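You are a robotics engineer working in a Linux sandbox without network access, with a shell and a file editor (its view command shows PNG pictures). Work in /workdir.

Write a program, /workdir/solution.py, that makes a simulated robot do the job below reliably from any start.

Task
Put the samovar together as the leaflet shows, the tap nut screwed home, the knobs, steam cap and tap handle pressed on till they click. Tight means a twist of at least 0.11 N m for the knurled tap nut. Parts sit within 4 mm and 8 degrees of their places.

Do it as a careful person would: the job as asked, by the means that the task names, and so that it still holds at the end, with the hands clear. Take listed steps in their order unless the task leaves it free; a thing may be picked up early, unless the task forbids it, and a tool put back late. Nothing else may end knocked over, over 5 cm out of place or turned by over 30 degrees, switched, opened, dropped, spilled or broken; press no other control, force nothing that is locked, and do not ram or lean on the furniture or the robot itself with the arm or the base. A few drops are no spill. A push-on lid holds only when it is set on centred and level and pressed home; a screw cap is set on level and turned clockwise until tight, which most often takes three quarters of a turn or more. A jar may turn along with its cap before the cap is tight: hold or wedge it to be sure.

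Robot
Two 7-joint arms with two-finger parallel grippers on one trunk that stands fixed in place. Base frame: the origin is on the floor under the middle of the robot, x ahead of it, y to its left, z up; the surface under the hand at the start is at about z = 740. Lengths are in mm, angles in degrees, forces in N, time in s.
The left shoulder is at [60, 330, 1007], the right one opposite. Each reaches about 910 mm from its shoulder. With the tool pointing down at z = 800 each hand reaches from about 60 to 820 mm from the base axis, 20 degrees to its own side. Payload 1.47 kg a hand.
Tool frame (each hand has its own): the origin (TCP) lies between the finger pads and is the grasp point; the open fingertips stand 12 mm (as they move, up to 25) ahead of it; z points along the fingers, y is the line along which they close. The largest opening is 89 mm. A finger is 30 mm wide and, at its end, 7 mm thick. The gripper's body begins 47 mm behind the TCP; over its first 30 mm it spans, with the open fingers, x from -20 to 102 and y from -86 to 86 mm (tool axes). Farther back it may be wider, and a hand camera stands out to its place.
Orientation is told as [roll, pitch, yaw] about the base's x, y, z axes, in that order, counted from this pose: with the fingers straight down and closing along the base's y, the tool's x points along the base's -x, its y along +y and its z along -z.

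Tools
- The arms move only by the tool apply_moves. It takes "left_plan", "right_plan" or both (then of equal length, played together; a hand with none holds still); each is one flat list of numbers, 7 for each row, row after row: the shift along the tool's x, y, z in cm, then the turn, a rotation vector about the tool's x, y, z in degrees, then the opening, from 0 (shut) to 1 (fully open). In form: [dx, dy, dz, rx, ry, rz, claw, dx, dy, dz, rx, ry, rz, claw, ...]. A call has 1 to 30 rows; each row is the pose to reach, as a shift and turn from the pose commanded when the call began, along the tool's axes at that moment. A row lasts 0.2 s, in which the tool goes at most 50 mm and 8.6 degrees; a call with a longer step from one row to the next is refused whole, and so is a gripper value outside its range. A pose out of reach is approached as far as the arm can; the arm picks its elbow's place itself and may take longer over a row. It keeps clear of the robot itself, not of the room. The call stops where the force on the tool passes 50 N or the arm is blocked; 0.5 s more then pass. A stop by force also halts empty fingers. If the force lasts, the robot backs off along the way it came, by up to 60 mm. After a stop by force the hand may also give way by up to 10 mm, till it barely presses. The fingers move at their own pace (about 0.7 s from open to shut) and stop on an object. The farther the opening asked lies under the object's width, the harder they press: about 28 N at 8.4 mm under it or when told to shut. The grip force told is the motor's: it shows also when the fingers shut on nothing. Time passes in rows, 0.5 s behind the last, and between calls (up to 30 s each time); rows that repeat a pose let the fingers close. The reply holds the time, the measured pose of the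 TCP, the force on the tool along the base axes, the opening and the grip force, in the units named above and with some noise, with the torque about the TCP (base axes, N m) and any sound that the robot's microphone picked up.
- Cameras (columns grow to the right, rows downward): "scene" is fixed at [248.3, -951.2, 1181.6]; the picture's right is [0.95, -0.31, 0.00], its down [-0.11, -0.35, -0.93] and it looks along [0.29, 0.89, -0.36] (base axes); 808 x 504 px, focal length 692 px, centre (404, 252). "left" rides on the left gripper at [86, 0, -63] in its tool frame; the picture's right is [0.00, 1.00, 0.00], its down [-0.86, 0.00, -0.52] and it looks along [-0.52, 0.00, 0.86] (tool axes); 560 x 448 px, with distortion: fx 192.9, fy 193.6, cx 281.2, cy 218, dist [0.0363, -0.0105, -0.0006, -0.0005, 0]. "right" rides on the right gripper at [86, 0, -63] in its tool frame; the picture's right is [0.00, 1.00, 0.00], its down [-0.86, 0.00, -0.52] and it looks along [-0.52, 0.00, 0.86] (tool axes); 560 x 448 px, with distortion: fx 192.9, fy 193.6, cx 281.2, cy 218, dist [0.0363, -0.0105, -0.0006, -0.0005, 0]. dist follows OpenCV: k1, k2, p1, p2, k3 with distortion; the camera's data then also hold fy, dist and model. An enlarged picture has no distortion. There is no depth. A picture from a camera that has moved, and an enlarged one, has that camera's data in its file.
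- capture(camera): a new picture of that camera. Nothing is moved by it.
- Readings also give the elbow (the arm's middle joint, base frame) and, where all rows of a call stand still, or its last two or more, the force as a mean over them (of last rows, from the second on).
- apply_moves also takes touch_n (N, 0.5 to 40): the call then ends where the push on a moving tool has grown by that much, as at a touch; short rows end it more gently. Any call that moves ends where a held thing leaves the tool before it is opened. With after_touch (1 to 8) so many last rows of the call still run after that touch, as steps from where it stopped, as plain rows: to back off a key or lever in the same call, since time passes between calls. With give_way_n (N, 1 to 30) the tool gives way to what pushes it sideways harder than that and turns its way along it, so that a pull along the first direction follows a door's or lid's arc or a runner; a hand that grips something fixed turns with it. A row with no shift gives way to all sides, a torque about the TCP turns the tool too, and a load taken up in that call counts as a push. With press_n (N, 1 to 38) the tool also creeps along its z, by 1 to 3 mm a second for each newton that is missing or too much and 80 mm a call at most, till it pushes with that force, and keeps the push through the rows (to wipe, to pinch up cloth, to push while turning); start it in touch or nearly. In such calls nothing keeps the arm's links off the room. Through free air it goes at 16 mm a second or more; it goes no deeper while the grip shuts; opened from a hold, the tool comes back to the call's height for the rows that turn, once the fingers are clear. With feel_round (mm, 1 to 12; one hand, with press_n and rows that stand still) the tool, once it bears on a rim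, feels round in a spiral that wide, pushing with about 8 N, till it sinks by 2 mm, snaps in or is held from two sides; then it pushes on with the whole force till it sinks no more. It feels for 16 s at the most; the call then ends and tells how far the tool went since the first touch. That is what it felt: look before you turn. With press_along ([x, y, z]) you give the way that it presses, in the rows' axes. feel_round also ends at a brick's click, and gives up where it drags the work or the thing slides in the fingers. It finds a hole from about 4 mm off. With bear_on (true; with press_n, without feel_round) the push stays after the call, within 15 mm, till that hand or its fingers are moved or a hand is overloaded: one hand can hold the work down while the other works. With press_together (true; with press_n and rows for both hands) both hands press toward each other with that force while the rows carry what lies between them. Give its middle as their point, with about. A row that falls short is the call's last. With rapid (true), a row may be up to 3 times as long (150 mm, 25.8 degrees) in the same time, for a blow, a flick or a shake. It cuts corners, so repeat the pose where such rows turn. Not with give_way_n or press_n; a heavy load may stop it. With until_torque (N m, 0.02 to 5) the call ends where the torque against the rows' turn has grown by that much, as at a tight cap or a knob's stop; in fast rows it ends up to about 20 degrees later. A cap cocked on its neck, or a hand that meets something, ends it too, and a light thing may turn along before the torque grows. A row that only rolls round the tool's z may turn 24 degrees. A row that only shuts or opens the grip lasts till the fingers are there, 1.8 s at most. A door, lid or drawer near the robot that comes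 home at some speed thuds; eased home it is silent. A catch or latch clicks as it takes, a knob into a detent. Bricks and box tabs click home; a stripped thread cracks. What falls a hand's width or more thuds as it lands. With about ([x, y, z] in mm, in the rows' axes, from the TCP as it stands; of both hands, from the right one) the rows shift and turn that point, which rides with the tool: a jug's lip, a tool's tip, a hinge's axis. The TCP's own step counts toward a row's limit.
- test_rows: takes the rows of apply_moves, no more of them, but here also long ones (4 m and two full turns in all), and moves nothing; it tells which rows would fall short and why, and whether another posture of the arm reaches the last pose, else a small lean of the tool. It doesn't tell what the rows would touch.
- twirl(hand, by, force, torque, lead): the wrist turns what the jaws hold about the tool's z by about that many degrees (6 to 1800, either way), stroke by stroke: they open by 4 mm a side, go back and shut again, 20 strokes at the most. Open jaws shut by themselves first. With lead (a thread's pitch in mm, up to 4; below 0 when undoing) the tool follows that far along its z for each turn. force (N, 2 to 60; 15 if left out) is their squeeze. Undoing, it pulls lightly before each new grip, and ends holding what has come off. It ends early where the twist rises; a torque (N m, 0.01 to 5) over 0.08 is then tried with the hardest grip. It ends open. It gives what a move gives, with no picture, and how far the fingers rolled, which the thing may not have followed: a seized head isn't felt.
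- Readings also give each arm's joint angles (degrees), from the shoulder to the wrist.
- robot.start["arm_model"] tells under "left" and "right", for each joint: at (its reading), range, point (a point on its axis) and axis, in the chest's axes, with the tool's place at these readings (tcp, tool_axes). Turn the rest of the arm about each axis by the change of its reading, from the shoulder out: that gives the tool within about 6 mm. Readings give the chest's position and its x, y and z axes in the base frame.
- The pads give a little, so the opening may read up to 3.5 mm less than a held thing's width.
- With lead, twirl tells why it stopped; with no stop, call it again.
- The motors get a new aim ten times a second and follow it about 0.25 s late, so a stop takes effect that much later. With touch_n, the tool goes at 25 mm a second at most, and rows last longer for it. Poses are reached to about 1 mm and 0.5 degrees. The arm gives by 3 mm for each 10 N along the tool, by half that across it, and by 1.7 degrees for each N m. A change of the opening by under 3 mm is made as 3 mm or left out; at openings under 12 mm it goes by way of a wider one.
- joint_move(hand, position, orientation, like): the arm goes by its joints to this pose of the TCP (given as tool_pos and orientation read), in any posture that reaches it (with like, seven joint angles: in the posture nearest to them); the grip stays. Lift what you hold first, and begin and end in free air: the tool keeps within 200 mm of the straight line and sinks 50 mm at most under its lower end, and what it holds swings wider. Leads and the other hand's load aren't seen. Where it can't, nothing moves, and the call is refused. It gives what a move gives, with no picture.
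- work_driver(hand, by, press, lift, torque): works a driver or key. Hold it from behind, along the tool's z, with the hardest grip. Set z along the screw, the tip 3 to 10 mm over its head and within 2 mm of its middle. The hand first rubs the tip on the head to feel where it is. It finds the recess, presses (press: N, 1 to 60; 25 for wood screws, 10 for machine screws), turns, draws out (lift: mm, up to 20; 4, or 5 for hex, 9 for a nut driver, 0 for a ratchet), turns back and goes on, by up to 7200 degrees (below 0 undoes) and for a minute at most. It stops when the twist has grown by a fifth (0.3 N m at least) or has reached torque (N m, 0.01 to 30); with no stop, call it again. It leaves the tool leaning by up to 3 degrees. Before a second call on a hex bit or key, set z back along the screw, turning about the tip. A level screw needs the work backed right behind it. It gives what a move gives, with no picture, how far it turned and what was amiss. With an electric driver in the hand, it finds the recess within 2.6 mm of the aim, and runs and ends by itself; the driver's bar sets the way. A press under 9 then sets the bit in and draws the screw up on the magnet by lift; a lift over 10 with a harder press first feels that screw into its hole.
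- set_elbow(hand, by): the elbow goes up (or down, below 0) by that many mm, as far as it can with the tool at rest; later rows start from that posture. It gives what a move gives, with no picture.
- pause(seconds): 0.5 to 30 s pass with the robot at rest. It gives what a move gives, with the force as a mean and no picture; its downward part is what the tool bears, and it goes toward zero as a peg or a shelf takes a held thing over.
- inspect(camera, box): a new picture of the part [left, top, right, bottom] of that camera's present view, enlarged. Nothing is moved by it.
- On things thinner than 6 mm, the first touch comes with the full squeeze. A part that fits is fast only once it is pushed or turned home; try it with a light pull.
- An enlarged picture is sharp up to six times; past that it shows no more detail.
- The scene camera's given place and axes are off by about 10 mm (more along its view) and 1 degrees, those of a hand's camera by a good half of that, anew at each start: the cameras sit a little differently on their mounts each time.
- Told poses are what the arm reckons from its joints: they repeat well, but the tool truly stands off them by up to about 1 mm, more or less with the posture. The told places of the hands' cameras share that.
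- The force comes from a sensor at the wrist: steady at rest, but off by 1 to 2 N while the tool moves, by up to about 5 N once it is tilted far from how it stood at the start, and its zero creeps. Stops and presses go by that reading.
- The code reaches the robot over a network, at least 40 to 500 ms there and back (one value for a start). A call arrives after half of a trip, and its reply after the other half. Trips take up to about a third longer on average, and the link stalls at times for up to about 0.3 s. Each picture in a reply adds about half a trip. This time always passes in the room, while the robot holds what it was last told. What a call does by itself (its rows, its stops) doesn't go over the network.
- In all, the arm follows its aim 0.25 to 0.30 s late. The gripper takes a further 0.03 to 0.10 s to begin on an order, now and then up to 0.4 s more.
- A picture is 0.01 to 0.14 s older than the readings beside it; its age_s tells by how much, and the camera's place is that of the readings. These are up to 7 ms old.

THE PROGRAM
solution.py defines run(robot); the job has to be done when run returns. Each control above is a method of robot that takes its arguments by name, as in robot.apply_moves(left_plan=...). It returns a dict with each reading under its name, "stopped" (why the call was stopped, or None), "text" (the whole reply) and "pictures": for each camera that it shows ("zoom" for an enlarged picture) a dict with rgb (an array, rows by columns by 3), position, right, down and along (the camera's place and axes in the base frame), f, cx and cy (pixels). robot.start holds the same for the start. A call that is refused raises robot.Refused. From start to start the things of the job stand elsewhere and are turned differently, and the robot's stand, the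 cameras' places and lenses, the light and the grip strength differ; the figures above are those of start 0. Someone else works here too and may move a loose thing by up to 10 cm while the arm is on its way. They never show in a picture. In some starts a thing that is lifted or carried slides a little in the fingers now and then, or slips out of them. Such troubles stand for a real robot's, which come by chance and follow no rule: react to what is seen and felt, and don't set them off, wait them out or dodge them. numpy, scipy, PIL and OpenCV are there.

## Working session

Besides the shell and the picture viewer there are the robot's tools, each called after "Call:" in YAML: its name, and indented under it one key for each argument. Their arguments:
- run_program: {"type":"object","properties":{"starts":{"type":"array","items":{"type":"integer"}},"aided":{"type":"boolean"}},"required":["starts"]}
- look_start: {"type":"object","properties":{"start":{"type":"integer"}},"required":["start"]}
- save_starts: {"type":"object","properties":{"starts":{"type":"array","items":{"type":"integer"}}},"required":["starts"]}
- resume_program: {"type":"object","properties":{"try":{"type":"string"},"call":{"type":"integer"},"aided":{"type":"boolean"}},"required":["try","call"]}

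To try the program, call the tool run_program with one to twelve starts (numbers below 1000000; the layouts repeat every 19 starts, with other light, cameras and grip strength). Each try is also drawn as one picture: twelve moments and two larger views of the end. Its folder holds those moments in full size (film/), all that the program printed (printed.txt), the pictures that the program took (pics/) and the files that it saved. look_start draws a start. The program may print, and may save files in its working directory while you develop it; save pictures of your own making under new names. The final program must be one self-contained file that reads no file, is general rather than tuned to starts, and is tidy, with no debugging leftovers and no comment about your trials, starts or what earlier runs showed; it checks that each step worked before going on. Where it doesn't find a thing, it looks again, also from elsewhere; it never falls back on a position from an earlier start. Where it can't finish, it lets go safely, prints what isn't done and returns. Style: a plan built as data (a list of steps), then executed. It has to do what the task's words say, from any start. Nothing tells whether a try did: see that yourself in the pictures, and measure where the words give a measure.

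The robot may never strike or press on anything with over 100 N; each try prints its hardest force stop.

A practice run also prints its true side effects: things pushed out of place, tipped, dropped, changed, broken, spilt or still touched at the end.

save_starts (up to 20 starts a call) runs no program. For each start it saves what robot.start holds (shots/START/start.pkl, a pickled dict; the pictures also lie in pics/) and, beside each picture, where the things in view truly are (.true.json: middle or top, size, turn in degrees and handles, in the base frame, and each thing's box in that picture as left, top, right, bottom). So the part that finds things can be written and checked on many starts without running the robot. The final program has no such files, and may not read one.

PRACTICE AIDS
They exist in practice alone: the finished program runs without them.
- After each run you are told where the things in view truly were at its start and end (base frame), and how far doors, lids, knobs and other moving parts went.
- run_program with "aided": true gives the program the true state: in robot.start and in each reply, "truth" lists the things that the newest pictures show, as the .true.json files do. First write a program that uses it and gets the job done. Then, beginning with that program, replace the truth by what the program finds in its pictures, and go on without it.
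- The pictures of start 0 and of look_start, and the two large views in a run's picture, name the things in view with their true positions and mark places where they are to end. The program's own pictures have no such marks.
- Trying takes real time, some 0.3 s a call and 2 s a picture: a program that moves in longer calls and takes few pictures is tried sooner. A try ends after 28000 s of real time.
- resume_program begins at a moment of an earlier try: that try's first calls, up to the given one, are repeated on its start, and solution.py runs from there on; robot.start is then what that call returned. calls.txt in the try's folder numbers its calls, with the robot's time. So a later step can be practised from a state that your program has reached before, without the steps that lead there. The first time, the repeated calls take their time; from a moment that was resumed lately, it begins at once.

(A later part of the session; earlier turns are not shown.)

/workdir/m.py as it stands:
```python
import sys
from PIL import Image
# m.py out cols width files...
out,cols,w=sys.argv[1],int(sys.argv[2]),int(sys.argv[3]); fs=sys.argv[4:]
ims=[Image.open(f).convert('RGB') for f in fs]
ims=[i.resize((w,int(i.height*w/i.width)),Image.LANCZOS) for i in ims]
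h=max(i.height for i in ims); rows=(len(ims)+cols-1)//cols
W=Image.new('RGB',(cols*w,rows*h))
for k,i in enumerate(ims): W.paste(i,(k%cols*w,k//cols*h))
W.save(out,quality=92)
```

View /workdir/v/a.jpg

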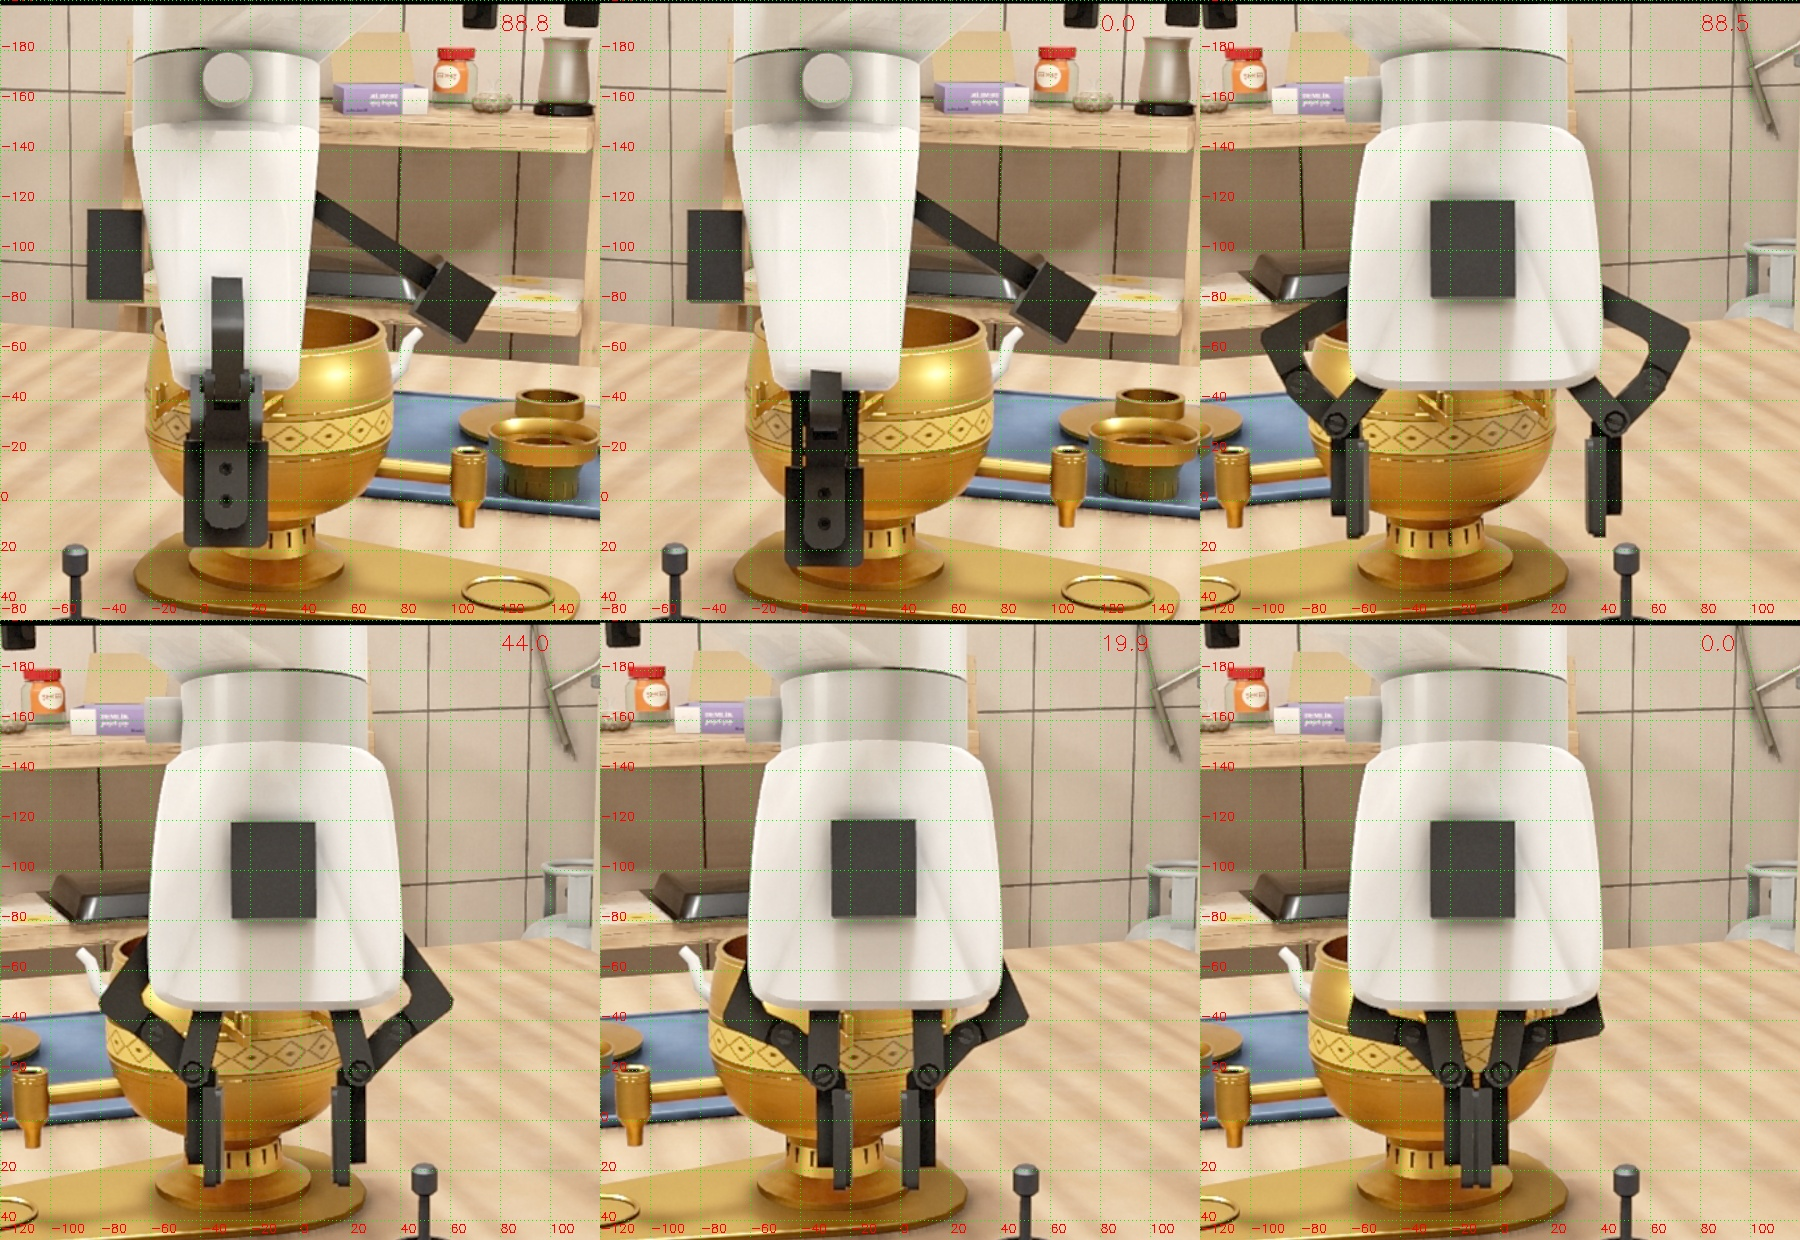

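```bash
cd /workdir; mkdir -p src; cat > src/a_geometry.py <<'E'
"""Put the samovar together as the leaflet shows.

The parts are described as turned shapes.  Their edges are fitted to the hand cameras' pictures,
on the trays, in the fingers and on the samovar.  PLAN lists the leaflet's steps; each is picked,
carried, seated and checked before the next begins.  Lengths are in mm, angles in degrees.
"""
from dataclasses import dataclass, field
from itertools import product

import cv2
import numpy as np
from scipy.optimize import least_squares
from scipy.spatial.transform import Rotation

TABLE_Z = 740.0
TRAY_FLOOR = 4.0
FULL_OPENING = 88.8
EX, EY, EZ = np.eye(3)


# ---------------------------------------------------------------- poses

def unit(v):
    return v / np.maximum(np.linalg.norm(v, axis=-1, keepdims=True), 1e-9)


def turn(axis, degrees):
    return Rotation.from_rotvec(np.asarray(axis, float) * degrees, degrees=True).as_matrix()


def rotvec(rotation):
    return Rotation.from_matrix(rotation).as_rotvec(degrees=True)


def angle_between(a, b):
    return float(np.degrees(np.arctan2(np.linalg.norm(np.cross(a, b)), np.dot(a, b))))


def swing(a, b):
    """The shortest rotation that takes direction a to direction b."""
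    axis = np.cross(a, b)
    return turn(unit(axis) if np.linalg.norm(axis) > 1e-9 else EX, angle_between(a, b))


def heading(v):
    return float(np.degrees(np.arctan2(v[1], v[0])))


def wrapped(degrees):
    return (degrees + 180.0) % 360.0 - 180.0


def pose(position=(0, 0, 0), rotation=None):
    matrix = np.eye(4)
    matrix[:3, 3] = position
    if rotation is not None:
        matrix[:3, :3] = rotation
    return matrix


def inverse(frame):
    return pose(-frame[:3, :3].T @ frame[:3, 3], frame[:3, :3].T)


def carry(frame, points):
    return np.asarray(points, float) @ frame[:3, :3].T + frame[:3, 3]


def local(frame, points):
    return (np.asarray(points, float) - frame[:3, 3]) @ frame[:3, :3]


def shifted(frame, shift):
    return pose(frame[:3, 3] + shift, frame[:3, :3])


def nudged(frame, step):
    """The frame shifted by step[:3] and turned about its own origin by the vector step[3:]."""
    return pose(frame[:3, 3] + step[:3], turn(step[3:], 1.0) @ frame[:3, :3])


def difference(frame, origin):
    return np.r_[frame[:3, 3] - origin[:3, 3], rotvec(frame[:3, :3] @ origin[:3, :3].T)]


# ---------------------------------------------------------------- shapes

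class Lathe:
    """A solid of revolution.  Its closed profile of (radius, height) runs up the outside."""

    def __init__(self, profile, colour, at=(0, 0, 0), axis=EZ, crease=24.0, drawn=True):
        self.colour, self.crease, self.drawn = colour, crease, drawn
        self.frame = pose(at, swing(EZ, unit(np.asarray(axis, float))))
        self.start = np.array(profile, float)
        self.run = np.roll(self.start, -1, axis=0) - self.start
        self.length = np.linalg.norm(self.run, axis=1)
        self.normal = unit(self.run[:, ::-1] * [1, -1])
        self.real = 2 * self.start[:, 0] + self.run[:, 0] > 0
        before = np.roll(self.normal, 1, axis=0)
        self.bend = np.degrees(np.arctan2(
            before[:, 0] * self.normal[:, 1] - before[:, 1] * self.normal[:, 0],
            (before * self.normal).sum(1)))
        self.middle = (self.start[:, 1].min() + self.start[:, 1].max()) / 2
        self.reach = np.linalg.norm(self.start - [0, self.middle], axis=1).max()

    @staticmethod
    def spun(flat, azimuth):
        radius, height, azimuth = np.broadcast_arrays(flat[..., 0], flat[..., 1], azimuth)
        return np.stack([radius * np.cos(azimuth), radius * np.sin(azimuth), height], -1)

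    def edges(self, eye, spacing):
        """Points, tangents and an outline flag along the outlines and creases that face the eye."""
        away, azimuth = np.hypot(eye[0], eye[1]), np.arctan2(eye[1], eye[0])
        gain = self.normal[:, 0] * away
        bias = (self.normal * ([0, eye[2]] - self.start)).sum(1)
        found = [np.zeros((0, 7))]
        for i, corner in enumerate(self.start):
            if corner[0] > 0:
                around = np.linspace(0, 2 * np.pi, int(max(10, 6.3 * corner[0] / spacing)), False)
                facing = [gain[k] * np.cos(around) + bias[k] > 0 for k in (i - 1, i)]
                outline = (facing[0] ^ facing[1]) & (self.bend[i] > 0)
                keep = outline | (facing[0] & facing[1] & (abs(self.bend[i]) > self.crease))
                around = around[keep] + azimuth
                found.append(np.c_[self.spun(corner, around),
                                   self.spun(EX[:2], around + np.pi / 2), outline[keep]])
            if self.real[i] and abs(bias[i]) < abs(gain[i]):
                count = int(max(1, self.length[i] / spacing))
                flat = corner + np.outer((np.arange(count) + 0.5) / count, self.run[i])
                for side in (-1, 1):
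                    around = azimuth + side * np.arccos(-bias[i] / gain[i])
                    tangent = self.spun(self.run[i] / self.length[i], np.full(count, around))
                    found.append(np.c_[self.spun(flat, around), tangent, np.ones(count)])
        found = np.vstack(found)
        return found[:, :3], found[:, 3:6], found[:, 6] > 0

    def hides(self, eye, points):
        """Whether the solid lies between the eye and each point."""
        rays = unit(eye - points)
        hidden = np.linalg.norm(np.cross(EZ * self.middle - points, rays), axis=1) < self.reach
        p, d = points[hidden], rays[hidden]
        start, run, normal = self.start[self.real], self.run[self.real], self.normal[self.real]
        level = (normal * start).sum(1) - np.outer(p[:, 2], normal[:, 1])
        slope = -np.outer(d[:, 2], normal[:, 1])
        square = normal[:, 0] ** 2
        a = np.outer((d[:, :2] ** 2).sum(1), square) - slope ** 2
        b = np.outer((p[:, :2] * d[:, :2]).sum(1), square) - level * slope
        c = np.outer((p[:, :2] ** 2).sum(1), square) - level ** 2
        a[np.abs(a) < 1e-12] = 1e-12
        discriminant = b * b - a * c
        root = np.sqrt(np.maximum(discriminant, 0))
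        distance = np.linalg.norm(eye - p, axis=1)[:, None]
        hit = np.zeros(len(p), bool)
        for t in ((-b - root) / a, (-b + root) / a):
            radial = np.hypot(p[:, :1] + t * d[:, :1], p[:, 1:2] + t * d[:, 1:2]) - start[:, 0]
            axial = p[:, 2:] + t * d[:, 2:] - start[:, 1]
            along = (radial * run[:, 0] + axial * run[:, 1]) / (run ** 2).sum(1)
            off = np.abs(radial * normal[:, 0] + axial * normal[:, 1])
            hit |= ((t > 0.8) & (t < distance) & (along >= 0) & (along <= 1) & (off < 0.01)).any(1)
        hidden[hidden] = hit
        return hidden

    def skin(self, spacing):
        """Points and normals spread evenly over the surface."""
        points, normals = [], []
        for i in np.flatnonzero(self.real):
            count = int(np.ceil(self.length[i] / spacing))
            for flat in self.start[i] + np.outer((np.arange(count) + 0.5) / count, self.run[i]):
                around = np.linspace(0, 2 * np.pi, int(max(4, 6.3 * flat[0] / spacing)), False)
                points.append(self.spun(flat, around + i))
                normals.append(self.spun(self.normal[i], around + i))
        return carry(self.frame, np.vstack(points)), np.vstack(normals) @ self.frame[:3, :3].T

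    def corners(self, spacing):
        """Points round each convex corner of the profile."""
        return carry(self.frame, np.vstack([
            self.spun(flat, np.linspace(0, 2 * np.pi, 4 * int(3 + 1.3 * flat[0] / spacing), False))
            for flat in self.start[(self.bend > 0) & (self.start[:, 0] > 0)]]))


def rod(a, b, radius, colour, drawn=True):
    axis = np.subtract(b, a)
    length = np.linalg.norm(axis)
    return Lathe([(0, 0), (radius, 0), (radius, length), (0, length)], colour, a, axis, drawn=drawn)


def torus(at, axis, radius, thickness, colour):
    around = np.linspace(0, 2 * np.pi, 12, False)
    return Lathe(np.c_[radius + thickness * np.cos(around), thickness * np.sin(around)],
                 colour, at, axis, crease=90.0)


class Shape:
    """A part's shape: lathes in the part's own frame, whose origin is the middle of its foot."""

    def __init__(self, *lathes):
        self.lathes = lathes
        corners = np.vstack([lathe.corners(5.0) for lathe in lathes])
        self.height = corners[:, 2].max()
        self.centre = EZ * self.height / 2
        self.radius = np.linalg.norm(corners - self.centre, axis=1).max()
        skins = [lathe.skin(np.clip(self.radius / 7, 2.5, 7.0)) for lathe in lathes]
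        self.skin, self.normals = (np.vstack(parts) for parts in zip(*skins))
        self.colours = np.repeat([lathe.colour for lathe in lathes], [len(s[0]) for s in skins])
        self.cloud = np.vstack([corners, self.skin])

    def hides(self, eye, points):
        hidden = np.zeros(len(points), bool)
        for lathe in self.lathes:
            hidden[~hidden] = lathe.hides(local(lathe.frame, eye), local(lathe.frame, points[~hidden]))
        return hidden

    def edges(self, eye, spacing):
        found = []
        for lathe in self.lathes:
            if lathe.drawn:
                points, tangents, outline = lathe.edges(local(lathe.frame, eye), spacing)
                found.append((carry(lathe.frame, points), tangents @ lathe.frame[:3, :3].T, outline))
        return [np.concatenate(parts) for parts in zip(*found)]


def tip_ahead(opening):
    """How far the fingertips stand ahead of the TCP: they swing on links 55 mm long."""
    return float(np.sqrt(55.0 ** 2 - (opening / 2 - 9.0) ** 2) - 30.0)


def hand_boxes(opening):
    """The hand as boxes (low corner, high corner) in the tool frame; the pads come first."""
    y, tip = opening / 2, tip_ahead(opening)
    finger = [((-15.5, y, tip - 38), (15.5, y + 6.5, tip)),
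              ((-8, y, tip - 52), (8, y + 12.5, tip - 8)),
              ((-15, min(y + 4, 40), -47), (15, y + 17, tip - 40)),
              ((-8, y + 10, -50), (8, y + 32, tip - 52)),
              ((-7, 30, -85), (7, min(y + 51, 86), tip - 59 - min(opening / 3, 10)))]
    boxes = []
    for low, high in finger:
        boxes += [(low, high), ((low[0], -high[1], low[2]), (high[0], -low[1], high[2]))]
    boxes += [((-21, -49, -85), (21, 49, -47)), ((-30, -25, -85), (30, 25, -47)),
              ((-37, -48, -180), (37, 48, -85)), ((-56, -17, -118), (-30, 17, -82)),
              ((72, -15, -100), (109, 15, -62)), ((30, -10, -125), (88, 10, -85)),
              ((-55, -55, -290), (55, 55, -180))]
    return np.array(boxes, float)


def box_distances(boxes, points):
    """Signed distance of the nearest point to each box."""
    if not len(points):
        return np.full(len(boxes), np.inf)
    out = np.maximum(boxes[:, None, 0] - points, points - boxes[:, None, 1])
    inside = np.minimum(out.max(2), 0)
    return (np.sqrt((np.maximum(out, 0) ** 2).sum(2)) + inside).min(1)


E
cat > src/b_parts.py <<'E'
# ---------------------------------------------------------------- the parts

BRASS, COPPER, BLACK, PALE, BLUE, WOOD = range(6)

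# The body's frame: the tap points along -y, the forks for the grips along x.
RIM_HEIGHT = 150.0
BOWL_SEAT = (0.0, -150.0, 6.0)
TAP_TOP = (0.0, -125.0, 88.0)
FORK_SEAT = (103.0, 27.0, 124.0)
TUBE_SEAT = (0.0, 0.0, 48.0)
KNOB_SEAT = (50.0, 0.0, 14.0)
CAP_SEAT = (0.0, -50.0, 14.0)

E
cat > t.py <<'E'
import pickle,glob,numpy as np,cv2,sys
exec(open('src/a_geometry.py').read())
np.set_printoptions(suppress=True,precision=2,linewidth=200)
def told(p):
    U,_,V=np.linalg.svd(np.array([p['right'],p['down'],p['along']]).T); return pose(p['position'],U@V)
for run in ('006_start18','006_start12'):
  D=pickle.load(open(f'runs/{run}/data.pkl','rb'))
  B=D['truth'][0]['centre']
  for h,sg in(('right',-1),('left',1)):
    P=[p for p in D['pics'] if p['h']==h and p['tag']=='tile']
    obs=[]
    for p in P:
        im=cv2.GaussianBlur(p['rgb'].astype('f4'),(0,0),1)
        b=(im[...,2]-im[...,0])/(im[...,2]+im[...,0]+20)
        m=(b>-.1).astype('u1'); blue=cv2.dilate((b>.15).astype('u1'),np.ones((13,13))); wood=cv2.dilate((b<-.17).astype('u1'),np.ones((9,9)))
        e=(m-cv2.erode(m,cv2.getStructuringElement(cv2.MORPH_CROSS,(3,3))))&blue&wood
        v,u=np.nonzero(e); rays=np.c_[(u+.5-p['cx'])/p['f'],(v+.5-p['cy'])/p['f'],np.ones(len(u))][::5]
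        obs.append([told(p),rays])
    def pts(x):
        out=[]
        for T,r in obs:
            C=T@nudged(np.eye(4),x[:6]); d=r@C[:3,:3].T; out.append((C[:3,3]+d*((743-C[2,3])/d[:,2])[:,None])[:,:2])
        return out
    for o,q in zip(obs,pts(np.zeros(6))):
        o[1]=o[1][((q[:,1]-B[1])*sg>50)&((q[:,1]-B[1])*sg<550)&(abs(q[:,0]-B[0])<280)]
    q=np.vstack(pts(np.zeros(6))); lo,hi=np.percentile(q,[5,95],axis=0)
    def res(x):
        q=np.vstack(pts(x))-x[6:8]; q=np.abs(q@turn(EZ,x[8])[:2,:2])-x[9:11]/2+14
        return np.r_[np.linalg.norm(np.maximum(q,0),axis=1)+np.minimum(q.max(1),0)-14,x[:3]/10]
    x=np.r_[np.zeros(6),(lo+hi)/2,0,hi-lo-10]
    for sc in (8,2,.7): r=least_squares(res,x,loss='cauchy',f_scale=sc); x=r.x
    print(run,h,x,np.median(abs(r.fun)),len(r.fun))
E
python3 t.py
```

```text
006_start18 right [  -0.72    3.88  -12.11   -0.25    0.53   -0.38  410.49 -325.25   -0.    303.33  282.82] 1.4404645982266215 3926
006_start18 left [  5.92  -5.62   2.88  -0.53   0.3    0.3  414.46 278.87  -0.73 303.58 282.85] 1.2136744593471374 3396
006_start12 right [  -5.58    2.9    11.55   -0.28    0.     -0.21  510.14 -324.67   -0.07  303.05  282.78] 0.520821804426788 3269
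006_start12 left [  0.3   -1.51  -0.27  -0.32   0.16  -0.46 531.67 284.59   2.34 303.52 282.73] 16.123008587190455 4075
```

```bash
cd /workdir; cat > src/c_vision.py <<'E'
# ---------------------------------------------------------------- seeing

BINS = 8


@dataclass(eq=False)
class Thing:
    name: str
    shape: Shape
    frame: np.ndarray = None
    seated: bool = False

    @property
    def centre(self):
        return carry(self.frame, self.shape.centre)

    @property
    def lean(self):
        return angle_between(self.frame[:3, 2], EZ)

    def at(self, frame):
        return Thing(self.name, self.shape, frame)


def told_camera(picture):
    u, _, v = np.linalg.svd(np.transpose([picture["right"], picture["down"], picture["along"]]))
    return pose(picture["position"], u @ v)


@dataclass(eq=False)
class Mount:
    """A hand camera's told place on the tool, and its true place relative to the told one."""
    told: np.ndarray
    error: np.ndarray = field(default_factory=pose)


class View:
    """An enlarged picture of a hand camera."""

    def __init__(self, picture, mount, opening):
        self.rgb = np.ascontiguousarray(picture["rgb"], np.uint8)
        self.size = np.array(self.rgb.shape[1::-1])
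        self.f = float(picture["f"])
        self.middle = np.array([picture["cx"], picture["cy"]]) - 0.5
        self.told, self.mount, self.opening = told_camera(picture), mount, opening
        self.wobble = np.zeros(6)
        self.tones = cv2.GaussianBlur(5 * (self.rgb + np.float32(10)) ** 0.7, (0, 0), 0.9)
        self._edge_distances = self._colours = None

    @property
    def tool(self):
        return self.told @ inverse(self.mount.told)

    @property
    def camera(self):
        return nudged(self.told @ self.mount.error, self.wobble)

    @property
    def eye(self):
        return self.camera[:3, 3]

    def pixels(self, points):
        seen = local(self.camera, points)
        return self.middle + self.f * seen[..., :2] / np.maximum(seen[..., 2:], 1e-3)

    def rays(self, pixels):
        flat = (np.asarray(pixels, float) - self.middle) / self.f
        return np.concatenate([flat, np.ones_like(flat[..., :1])], -1) @ self.camera[:3, :3].T

    def on_level(self, pixels, height):
        rays, eye = self.rays(pixels), self.eye
        return eye + rays * (height - eye[2]) / np.minimum(rays[..., 2:], -1e-3)

    def holds(self, pixels, border=3):
        return ((pixels >= border) & (pixels < self.size - 1 - border)).all(-1)

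    def scale(self, point):
        """Pixels to the mm at that point."""
        return self.f / max(local(self.camera, point)[2], 20.0)

    def behind_hand(self, points):
        eye = local(self.tool, self.eye)
        rays = (local(self.tool, points) - eye)[:, None, None] + 1e-9
        crossings = (hand_boxes(self.opening)[:12] + [[-1.5], [1.5]] - eye) / rays
        enter, leave = crossings.min(2).max(2), crossings.max(2).min(2)
        return ((enter < leave) & (enter < 1) & (leave > 0)).any(1)

    def sees(self, points, things):
        """Whether each point is in the picture, hidden neither by the hand nor by the things."""
        clear, eye = self.holds(self.pixels(points)), self.eye
        clear[clear] = ~self.behind_hand(points[clear])
        rays = unit(points - eye)
        for thing in things:
            near = clear & (np.linalg.norm(np.cross(thing.centre - eye, rays), axis=1) < thing.shape.radius)
            if near.any():
                clear[near] = ~thing.shape.hides(local(thing.frame, eye), local(thing.frame, points[near]))
        return clear

    def edges_of(self, thing, others=(), spacing=6.0):
        """The thing's visible edge points, and the edges' normals in the picture."""
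        spacing = np.clip(spacing / self.scale(thing.centre), thing.shape.radius / 60, thing.shape.radius / 6)
        points, tangents, outline = thing.shape.edges(local(thing.frame, self.eye), spacing)
        points, tangents = carry(thing.frame, points), tangents @ thing.frame[:3, :3].T
        clear = self.sees(points, [thing] + [other for other in others if other is not thing])
        along = unit(self.pixels(points[clear] + 0.1 * tangents[clear]) - self.pixels(points[clear]))
        return points[clear], along[:, ::-1] * [1, -1], outline[clear]

    def sample(self, image, pixels):
        return cv2.remap(image, pixels.astype(np.float32), None, cv2.INTER_LINEAR,
                         borderMode=cv2.BORDER_REPLICATE)

    def steps_across(self, pixels, normals, reach):
        """The three strongest steps in tone along each normal: their offsets and their weights."""
        offsets = np.arange(-reach - 2, reach + 3)
        line = pixels[:, None] + offsets[:, None] * normals[:, None]
        aside = (normals[:, ::-1] * [1, -1])[:, None]
        tones = sum(self.sample(self.tones, line + k * aside) for k in (-1.5, 0, 1.5)) / 3
        slope = np.linalg.norm(tones[:, 2:] - tones[:, :-2], axis=2) / 2
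        before, here, after = slope[:, :-2], slope[:, 1:-1], slope[:, 2:]
        peaks = np.where((here >= before) & (here > after) & (here > 1.2), here, 0)
        fine = offsets[2:-2] + 0.5 * (after - before) / np.maximum(2 * here - before - after, 1e-6)
        best = np.argsort(-peaks, axis=1)[:, :3]
        strength = np.take_along_axis(peaks, best, 1)
        return (np.where(strength > 0, np.take_along_axis(fine, best, 1), 1e4),
                strength ** 2 / (strength ** 2 + 4.0 ** 2))

    @property
    def edge_distances(self):
        """For each direction, the distance to the nearest edge that runs so, in quarter pixels."""
        if self._edge_distances is None:
            tones = cv2.GaussianBlur(self.tones, (0, 0), 0.7)
            dx, dy = (cv2.Sobel(tones, cv2.CV_32F, k, 1 - k) for k in (1, 0))
            channel = np.argmax(dx * dx + dy * dy, axis=2)[..., None]
            dx, dy = (np.take_along_axis(d, channel, 2)[..., 0] for d in (dx, dy))
            low = max(9.0, 2.0 * np.percentile(np.hypot(dx, dy), 40))
            edges = cv2.Canny((4 * dx).astype(np.int16), (4 * dy).astype(np.int16),
                              4 * low, 8 * low, L2gradient=True) > 0
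            direction = np.arctan2(dy, dx) / np.pi * BINS
            maps = []
            for k in range(BINS):
                alike = edges & (np.abs((direction - k + BINS / 2) % BINS - BINS / 2) < 1.0)
                distance = cv2.distanceTransform((~alike).astype(np.uint8), cv2.DIST_L2, 3)
                maps.append(np.minimum(distance, 63).astype(np.float32) * 4)
            self._edge_distances = np.array(maps).astype(np.uint8)
        return self._edge_distances

    def edge_support(self, points, normals, slack):
        """How well each edge point lies on an edge of the picture, from 0 to 1."""
        pixels = np.rint(np.clip(self.pixels(points), 0, self.size - 1)).astype(int)
        direction = np.rint(np.arctan2(normals[:, 1], normals[:, 0]) / np.pi * BINS).astype(int) % BINS
        falloff = np.exp(-0.5 * (np.arange(256, dtype=np.float32) / 4 / slack) ** 2)
        return falloff[self.edge_distances[direction, pixels[..., 1], pixels[..., 0]]]


def edge_rows(view, points, normals, pivot):
    """How far the edge points move across their edges, in pixels, per mm and degree of the thing."""
    camera = view.camera
    seen = local(camera, points)
    pull = np.c_[normals, -(normals * seen[:, :2]).sum(1) / seen[:, 2]] * view.f / seen[:, 2:]
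    pull = pull @ camera[:3, :3].T
    return np.c_[pull, np.radians(np.cross(points - pivot, pull))]


def fit(things, views, spreads, others=(), reaches=(2.0, 1.0, 0.5), mount=None):
    """Move the things until their edges lie on those in the views.

    spreads tells for each thing how far it may be from where it is now: along and about the base's
    axes.  With a mount, that camera's true place is fitted along with them.
    """
    expected = [thing.frame for thing in things]
    slack = np.concatenate([*spreads, *[[0.3] * 3 + [0.04] * 3 if mount else [1e-3] * 6] * len(views),
                            [8.0] * 3 + [0.8] * 3 if mount else [1e-3] * 6])
    for reach in reaches:
        matches = []
        for (i, thing), (j, view) in product(enumerate(things), enumerate(views)):
            points, normals, _ = view.edges_of(thing, [*things, *others])
            if len(points) > 8:
                span = int(np.clip(reach * view.scale(thing.centre), 2, 40))
                pixels = view.pixels(points)
                offsets, weights = view.steps_across(pixels, normals, span)
                matches.append((i, j, local(thing.frame, points), normals, span,
                                (pixels * normals).sum(1)[:, None] + offsets, weights))
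        for _ in range(4):
            normal = np.diag(slack ** -2.0)
            drift = np.concatenate([*[difference(t.frame, e) for t, e in zip(things, expected)],
                                    *[view.wobble * bool(mount) for view in views],
                                    difference(mount.error, pose()) if mount else np.zeros(6)])
            push = -drift / slack ** 2
            for i, j, own, normals, span, found, weights in matches:
                thing, view = things[i], views[j]
                points = carry(thing.frame, own)
                misses = found - (view.pixels(points) * normals).sum(1)[:, None]
                trust = weights / (1 + (misses / (0.5 + span / 3)) ** 2) ** 2
                miss = np.take_along_axis(misses, trust.argmax(1)[:, None], 1)[:, 0]
                moved = -edge_rows(view, points, normals, view.eye)
                rows = np.c_[edge_rows(view, points, normals, thing.frame[:3, 3]), moved,
                             moved @ np.kron(np.eye(2), view.told[:3, :3])]
                where = (6 * np.array([[i], [len(things) + j], [len(things) + len(views)]]) + range(6)).ravel()
                weighted = rows.T * trust.max(1) / (1.0 + (span / 4) ** 2)
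                normal[np.ix_(where, where)] += weighted @ rows
                push[where] += weighted @ miss
            steps = np.linalg.solve(normal, push).reshape(-1, 6)
            for thing, step in zip(things, steps):
                thing.frame = nudged(thing.frame, step)
            if mount:
                for view, step in zip(views, steps[len(things):]):
                    view.wobble = view.wobble + step
                mount.error = nudged(mount.error, steps[-1])


E
cat > dev/prof0.py <<'E'
PROF=dict(
bowl=[[(0,0),(21.5,0),(21.5,4),(28,14),(29,27),(27,27),(26,15),(19,4),(0,4)]],
cone=[[(0,0),(5,0),(6.4,1.5),(6.5,23),(4.75,23),(4.75,45),(3.7,46),(0,46)]],
nut=[[(10,0),(13.5,0),(13.5,12),(5.3,12),(5.3,9),(10,9)]],
knob=[[(0,0),(7,0),(7,6),(10,12),(10,18),(5,22),(0,22)]],
cap=[[(0,0),(8,0),(8,11),(4,15),(0,15)]],
grip=[[(0,0),(3,0),(3,8),(6.5,8),(8.3,10),(9,31),(8.3,52),(6.5,54),(3,54),(3,62),(0,62)]],
basket=[[(0,0),(17.5,0),(17.5,36),(15.7,36),(15.7,3),(3,3),(3,62),(6.5,64),(6.5,73),(4,76),(0,76)]],
strainer=[[(0,0),(19.5,0),(22,36),(26.5,36),(26.5,45),(20.5,45),(18,2),(0,2)]],
potlid=[[(0,0),(19,0),(19,6),(26,6),(26,8),(5,15),(8,21),(8,26),(4,30),(0,30)]],
tube=[[(19,0),(21,0),(21,140),(19,140)]],
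lid=[[(22,0),(63,0),(63,6),(68,6),(68,9),(25.5,18),(25.5,30),(22,30)]],
crown=[[(22,0),(26,0),(26,18),(38,30),(38,42),(35.5,42),(32,33),(22,33)]],
teapot=[[(0,0),(30,0),(30,6),(43.5,28),(40,44),(26.5,58),(26.5,68),(23,68),(23,58),(38,28),(0,4)]],
belly=[[(0,6),(42,6),(42,10),(25,20),(25,38),(55,52),(72,80),(74,110),(68,150),(64,150),(70,110),(68,80),(50,54),(25,46),(25,58),(22,58),(22,48),(0,48)]],
tap=[[(0,48),(4,48),(4.5,58),(9.5,64),(9.5,88),(7,88),(7,66),(0,66)]],
ring=[[(22,6),(25,6),(25,9),(22,9)]],
)
E
cat > dev/dv.py <<'E'
import pickle,glob,sys,time,json
for _f in sorted(glob.glob('/workdir/src/*.py')): exec(compile(open(_f).read(),_f,'exec'))
np.set_printoptions(suppress=True,precision=2,linewidth=200)
_a=np.arctan2(.5171,.8559)
NOM=pose([86.2,0,-63.4],np.array([[0,1,0],[-np.cos(_a),0,-np.sin(_a)],[-np.sin(_a),0,np.cos(_a)]]).T)
def draw(view,things,S=1,gamma=.7):
    im=(255*(view.rgb/255.)**gamma).astype('u1'); im=cv2.resize(im,None,fx=S,fy=S,interpolation=cv2.INTER_CUBIC)
    for t in things:
        P,n,o=view.edges_of(t,things)
        for q,oo in zip((view.pixels(P)+.5)*S-.5,o): cv2.circle(im,(int(q[0]*16),int(q[1]*16)),14,(0,255,0) if oo else (255,0,255),-1,cv2.LINE_AA,4)
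    return im
def sheet(ims,cols,out='/workdir/v/a.jpg',w=None):
    if w: ims=[cv2.resize(i,(w,int(i.shape[0]*w/i.shape[1])),interpolation=cv2.INTER_AREA) for i in ims]
    H=max(i.shape[0] for i in ims); W=max(i.shape[1] for i in ims)
    A=np.zeros((H*((len(ims)+cols-1)//cols),W*cols,3),'u1')
    for k,i in enumerate(ims): A[k//cols*H:k//cols*H+i.shape[0],k%cols*W:k%cols*W+i.shape[1]]=i
    cv2.imwrite(out,A[...,::-1],[1,90])
NAMES={'copper drip bowl':'bowl','tap cone':'cone','wooden handle grip':'grip','copper fire tube':'tube','charcoal basket':'basket','samovar lid':'lid','samovar crown':'crown','china teapot':'teapot','tea strainer':'strainer','china teapot lid':'potlid','knurled tap nut':'nut','tap handle':'handle','black lid knob':'knob','samovar body':'body'}
E
cat > dev/meas.py <<'E'
exec(open('/workdir/dev/dv.py').read()); exec(open('/workdir/dev/prof0.py').read())
D=pickle.load(open('/workdir/runs/007_start18/data.pkl','rb'))
M={'right':Mount(NOM,nudged(pose(),np.array([-0.72,3.88,-12.11,-0.25,0.53,-0.38]))),'left':Mount(NOM,nudged(pose(),np.array([5.92,-5.62,2.88,-0.53,0.3,0.3])))}
V=[]
for p in D['pics']:
    if p['tag']!='grip':
        v=View(p,M[p['h']],p['w']); v.tag=NAMES.get(p['tag'],p['tag']); v.h=p['h']; V.append(v)
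SH={k:Shape(*[Lathe(q,0) for q in v]) for k,v in PROF.items()}
T=[]
for t in D['truth']:
    n=NAMES[t['name']]; c=np.array(t['centre'])
    if n=='body':
        R=turn(EZ,t['yaw']); A=np.r_[c[:2],740]+R[:,1]*55
        T+=[Thing('belly',SH['belly'],pose(A,R)),Thing('tap',SH['tap'],pose(A-R[:,1]*118,R)),Thing('ring',SH['ring'],pose(A-R[:,1]*143,R))]
    elif n=='grip': T.append(Thing(n,SH[n],pose(c-EX*31,swing(EZ,EX))))
    elif n in SH: T.append(Thing(n,SH[n],pose([*c[:2],t['foot_top_z'][0]])))
T.append(Thing('cap',SH['cap'],pose([360,-418,744])))
def shift_search(t,vs,r,step):
    g=np.arange(-r,r+.01,step); S=np.array([(x,y,0) for x in g for y in g]); sc=0
    for v in vs:
        P,n,o=v.edges_of(t,T)
        if len(P): sc=sc+v.edge_support(P+S[:,None],n,max(1.5,step*v.scale(t.centre))).mean(1)
    t.frame=shifted(t.frame,S[np.argmax(sc)]); return S[np.argmax(sc)],np.max(sc)/len(vs)
E
cat > t.py <<'E'
exec(open('dev/meas.py').read())
for t in T:
    vs=[v for v in V if v.tag==t.name]
    t0=time.time(); s=shift_search(t,vs,12,1); fit([t],vs,[[5,5,.01,.01,.01,.01]],T); print(t.name,len(vs),s,t.frame[:3,3],round(time.time()-t0,1))
pickle.dump([t.frame for t in T],open('dev/frames.pkl','wb'))
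ims=[]
for n in PROF:
    t=[t for t in T if t.name==n][0]
    vs=[v for v in V if v.tag==n and v.holds(v.pixels(t.centre),50)]
    v=min(vs,key=lambda v:unit(v.eye-t.centre)[2]); ims.append(draw(v,T))
sheet(ims,4,w=500)
E
python3 t.py
```

```text
belly 6 (array([-4.,  0.,  0.]), np.float64(0.4845217246380471)) [466.69 -27.88 739.99] 0.7
tap 6 (array([-1.,  0.,  0.]), np.float64(0.7345273411962374)) [351.66 -32.22 740.  ] 0.4
ring 6 (array([0., 2., 0.]), np.float64(0.777366413338779)) [328.1  -30.73 740.  ] 0.5
bowl 4 (array([0., 0., 0.]), np.float64(0.7969039938532138)) [ 410.79 -290.73  744.  ] 0.4
cone 4 (array([0., 1., 0.]), np.float64(0.808441533128839)) [ 404.15 -448.5   744.  ] 0.3
grip 8 (array([1., 0., 0.]), np.float64(0.6784663736626879)) [ 285.04 -230.3   754.  ] 0.6
grip 8 (array([1., 0., 0.]), np.float64(0.6584107043906917)) [ 284.82 -284.75  754.  ] 0.2
tube 4 (array([ 0., -1.,  0.]), np.float64(0.7749414555267862)) [530.44 188.04 744.  ] 0.3
basket 3 (array([0., 0., 0.]), np.float64(0.5928780487891928)) [ 504.88 -235.01  744.  ] 0.2
lid 4 (array([ 0., -1.,  0.]), np.float64(0.6933682163226058)) [353.09 332.55 744.  ] 0.4
crown 4 (array([ 0., -1.,  0.]), np.float64(0.6906064485061612)) [338.56 181.62 744.  ] 0.4
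teapot 4 (array([0., 0., 0.]), np.float64(0.6899439523035659)) [522.12 345.03 744.  ] 0.3
strainer 4 (array([0., 1., 0.]), np.float64(0.8406866191305338)) [ 504.91 -319.07  744.  ] 0.3
potlid 4 (array([0., 1., 0.]), np.float64(0.8556092068366605)) [ 505.18 -409.12  744.  ] 0.3
nut 4 (array([0., 1., 0.]), np.float64(0.838081823486102)) [ 367.   -353.88  744.  ] 0.3
knob 7 (array([2., 0., 0.]), np.float64(0.28389704372606045)) [ 246.81 -262.46  740.  ] 0.2
knob 7 (array([1., 1., 0.]), np.float64(0.4183675366985878)) [ 317.32 -405.12  743.99] 0.3
cap 4 (array([ 0., -1.,  0.]), np.float64(0.6514422538936195)) [ 359.85 -418.48  744.  ] 0.3
```

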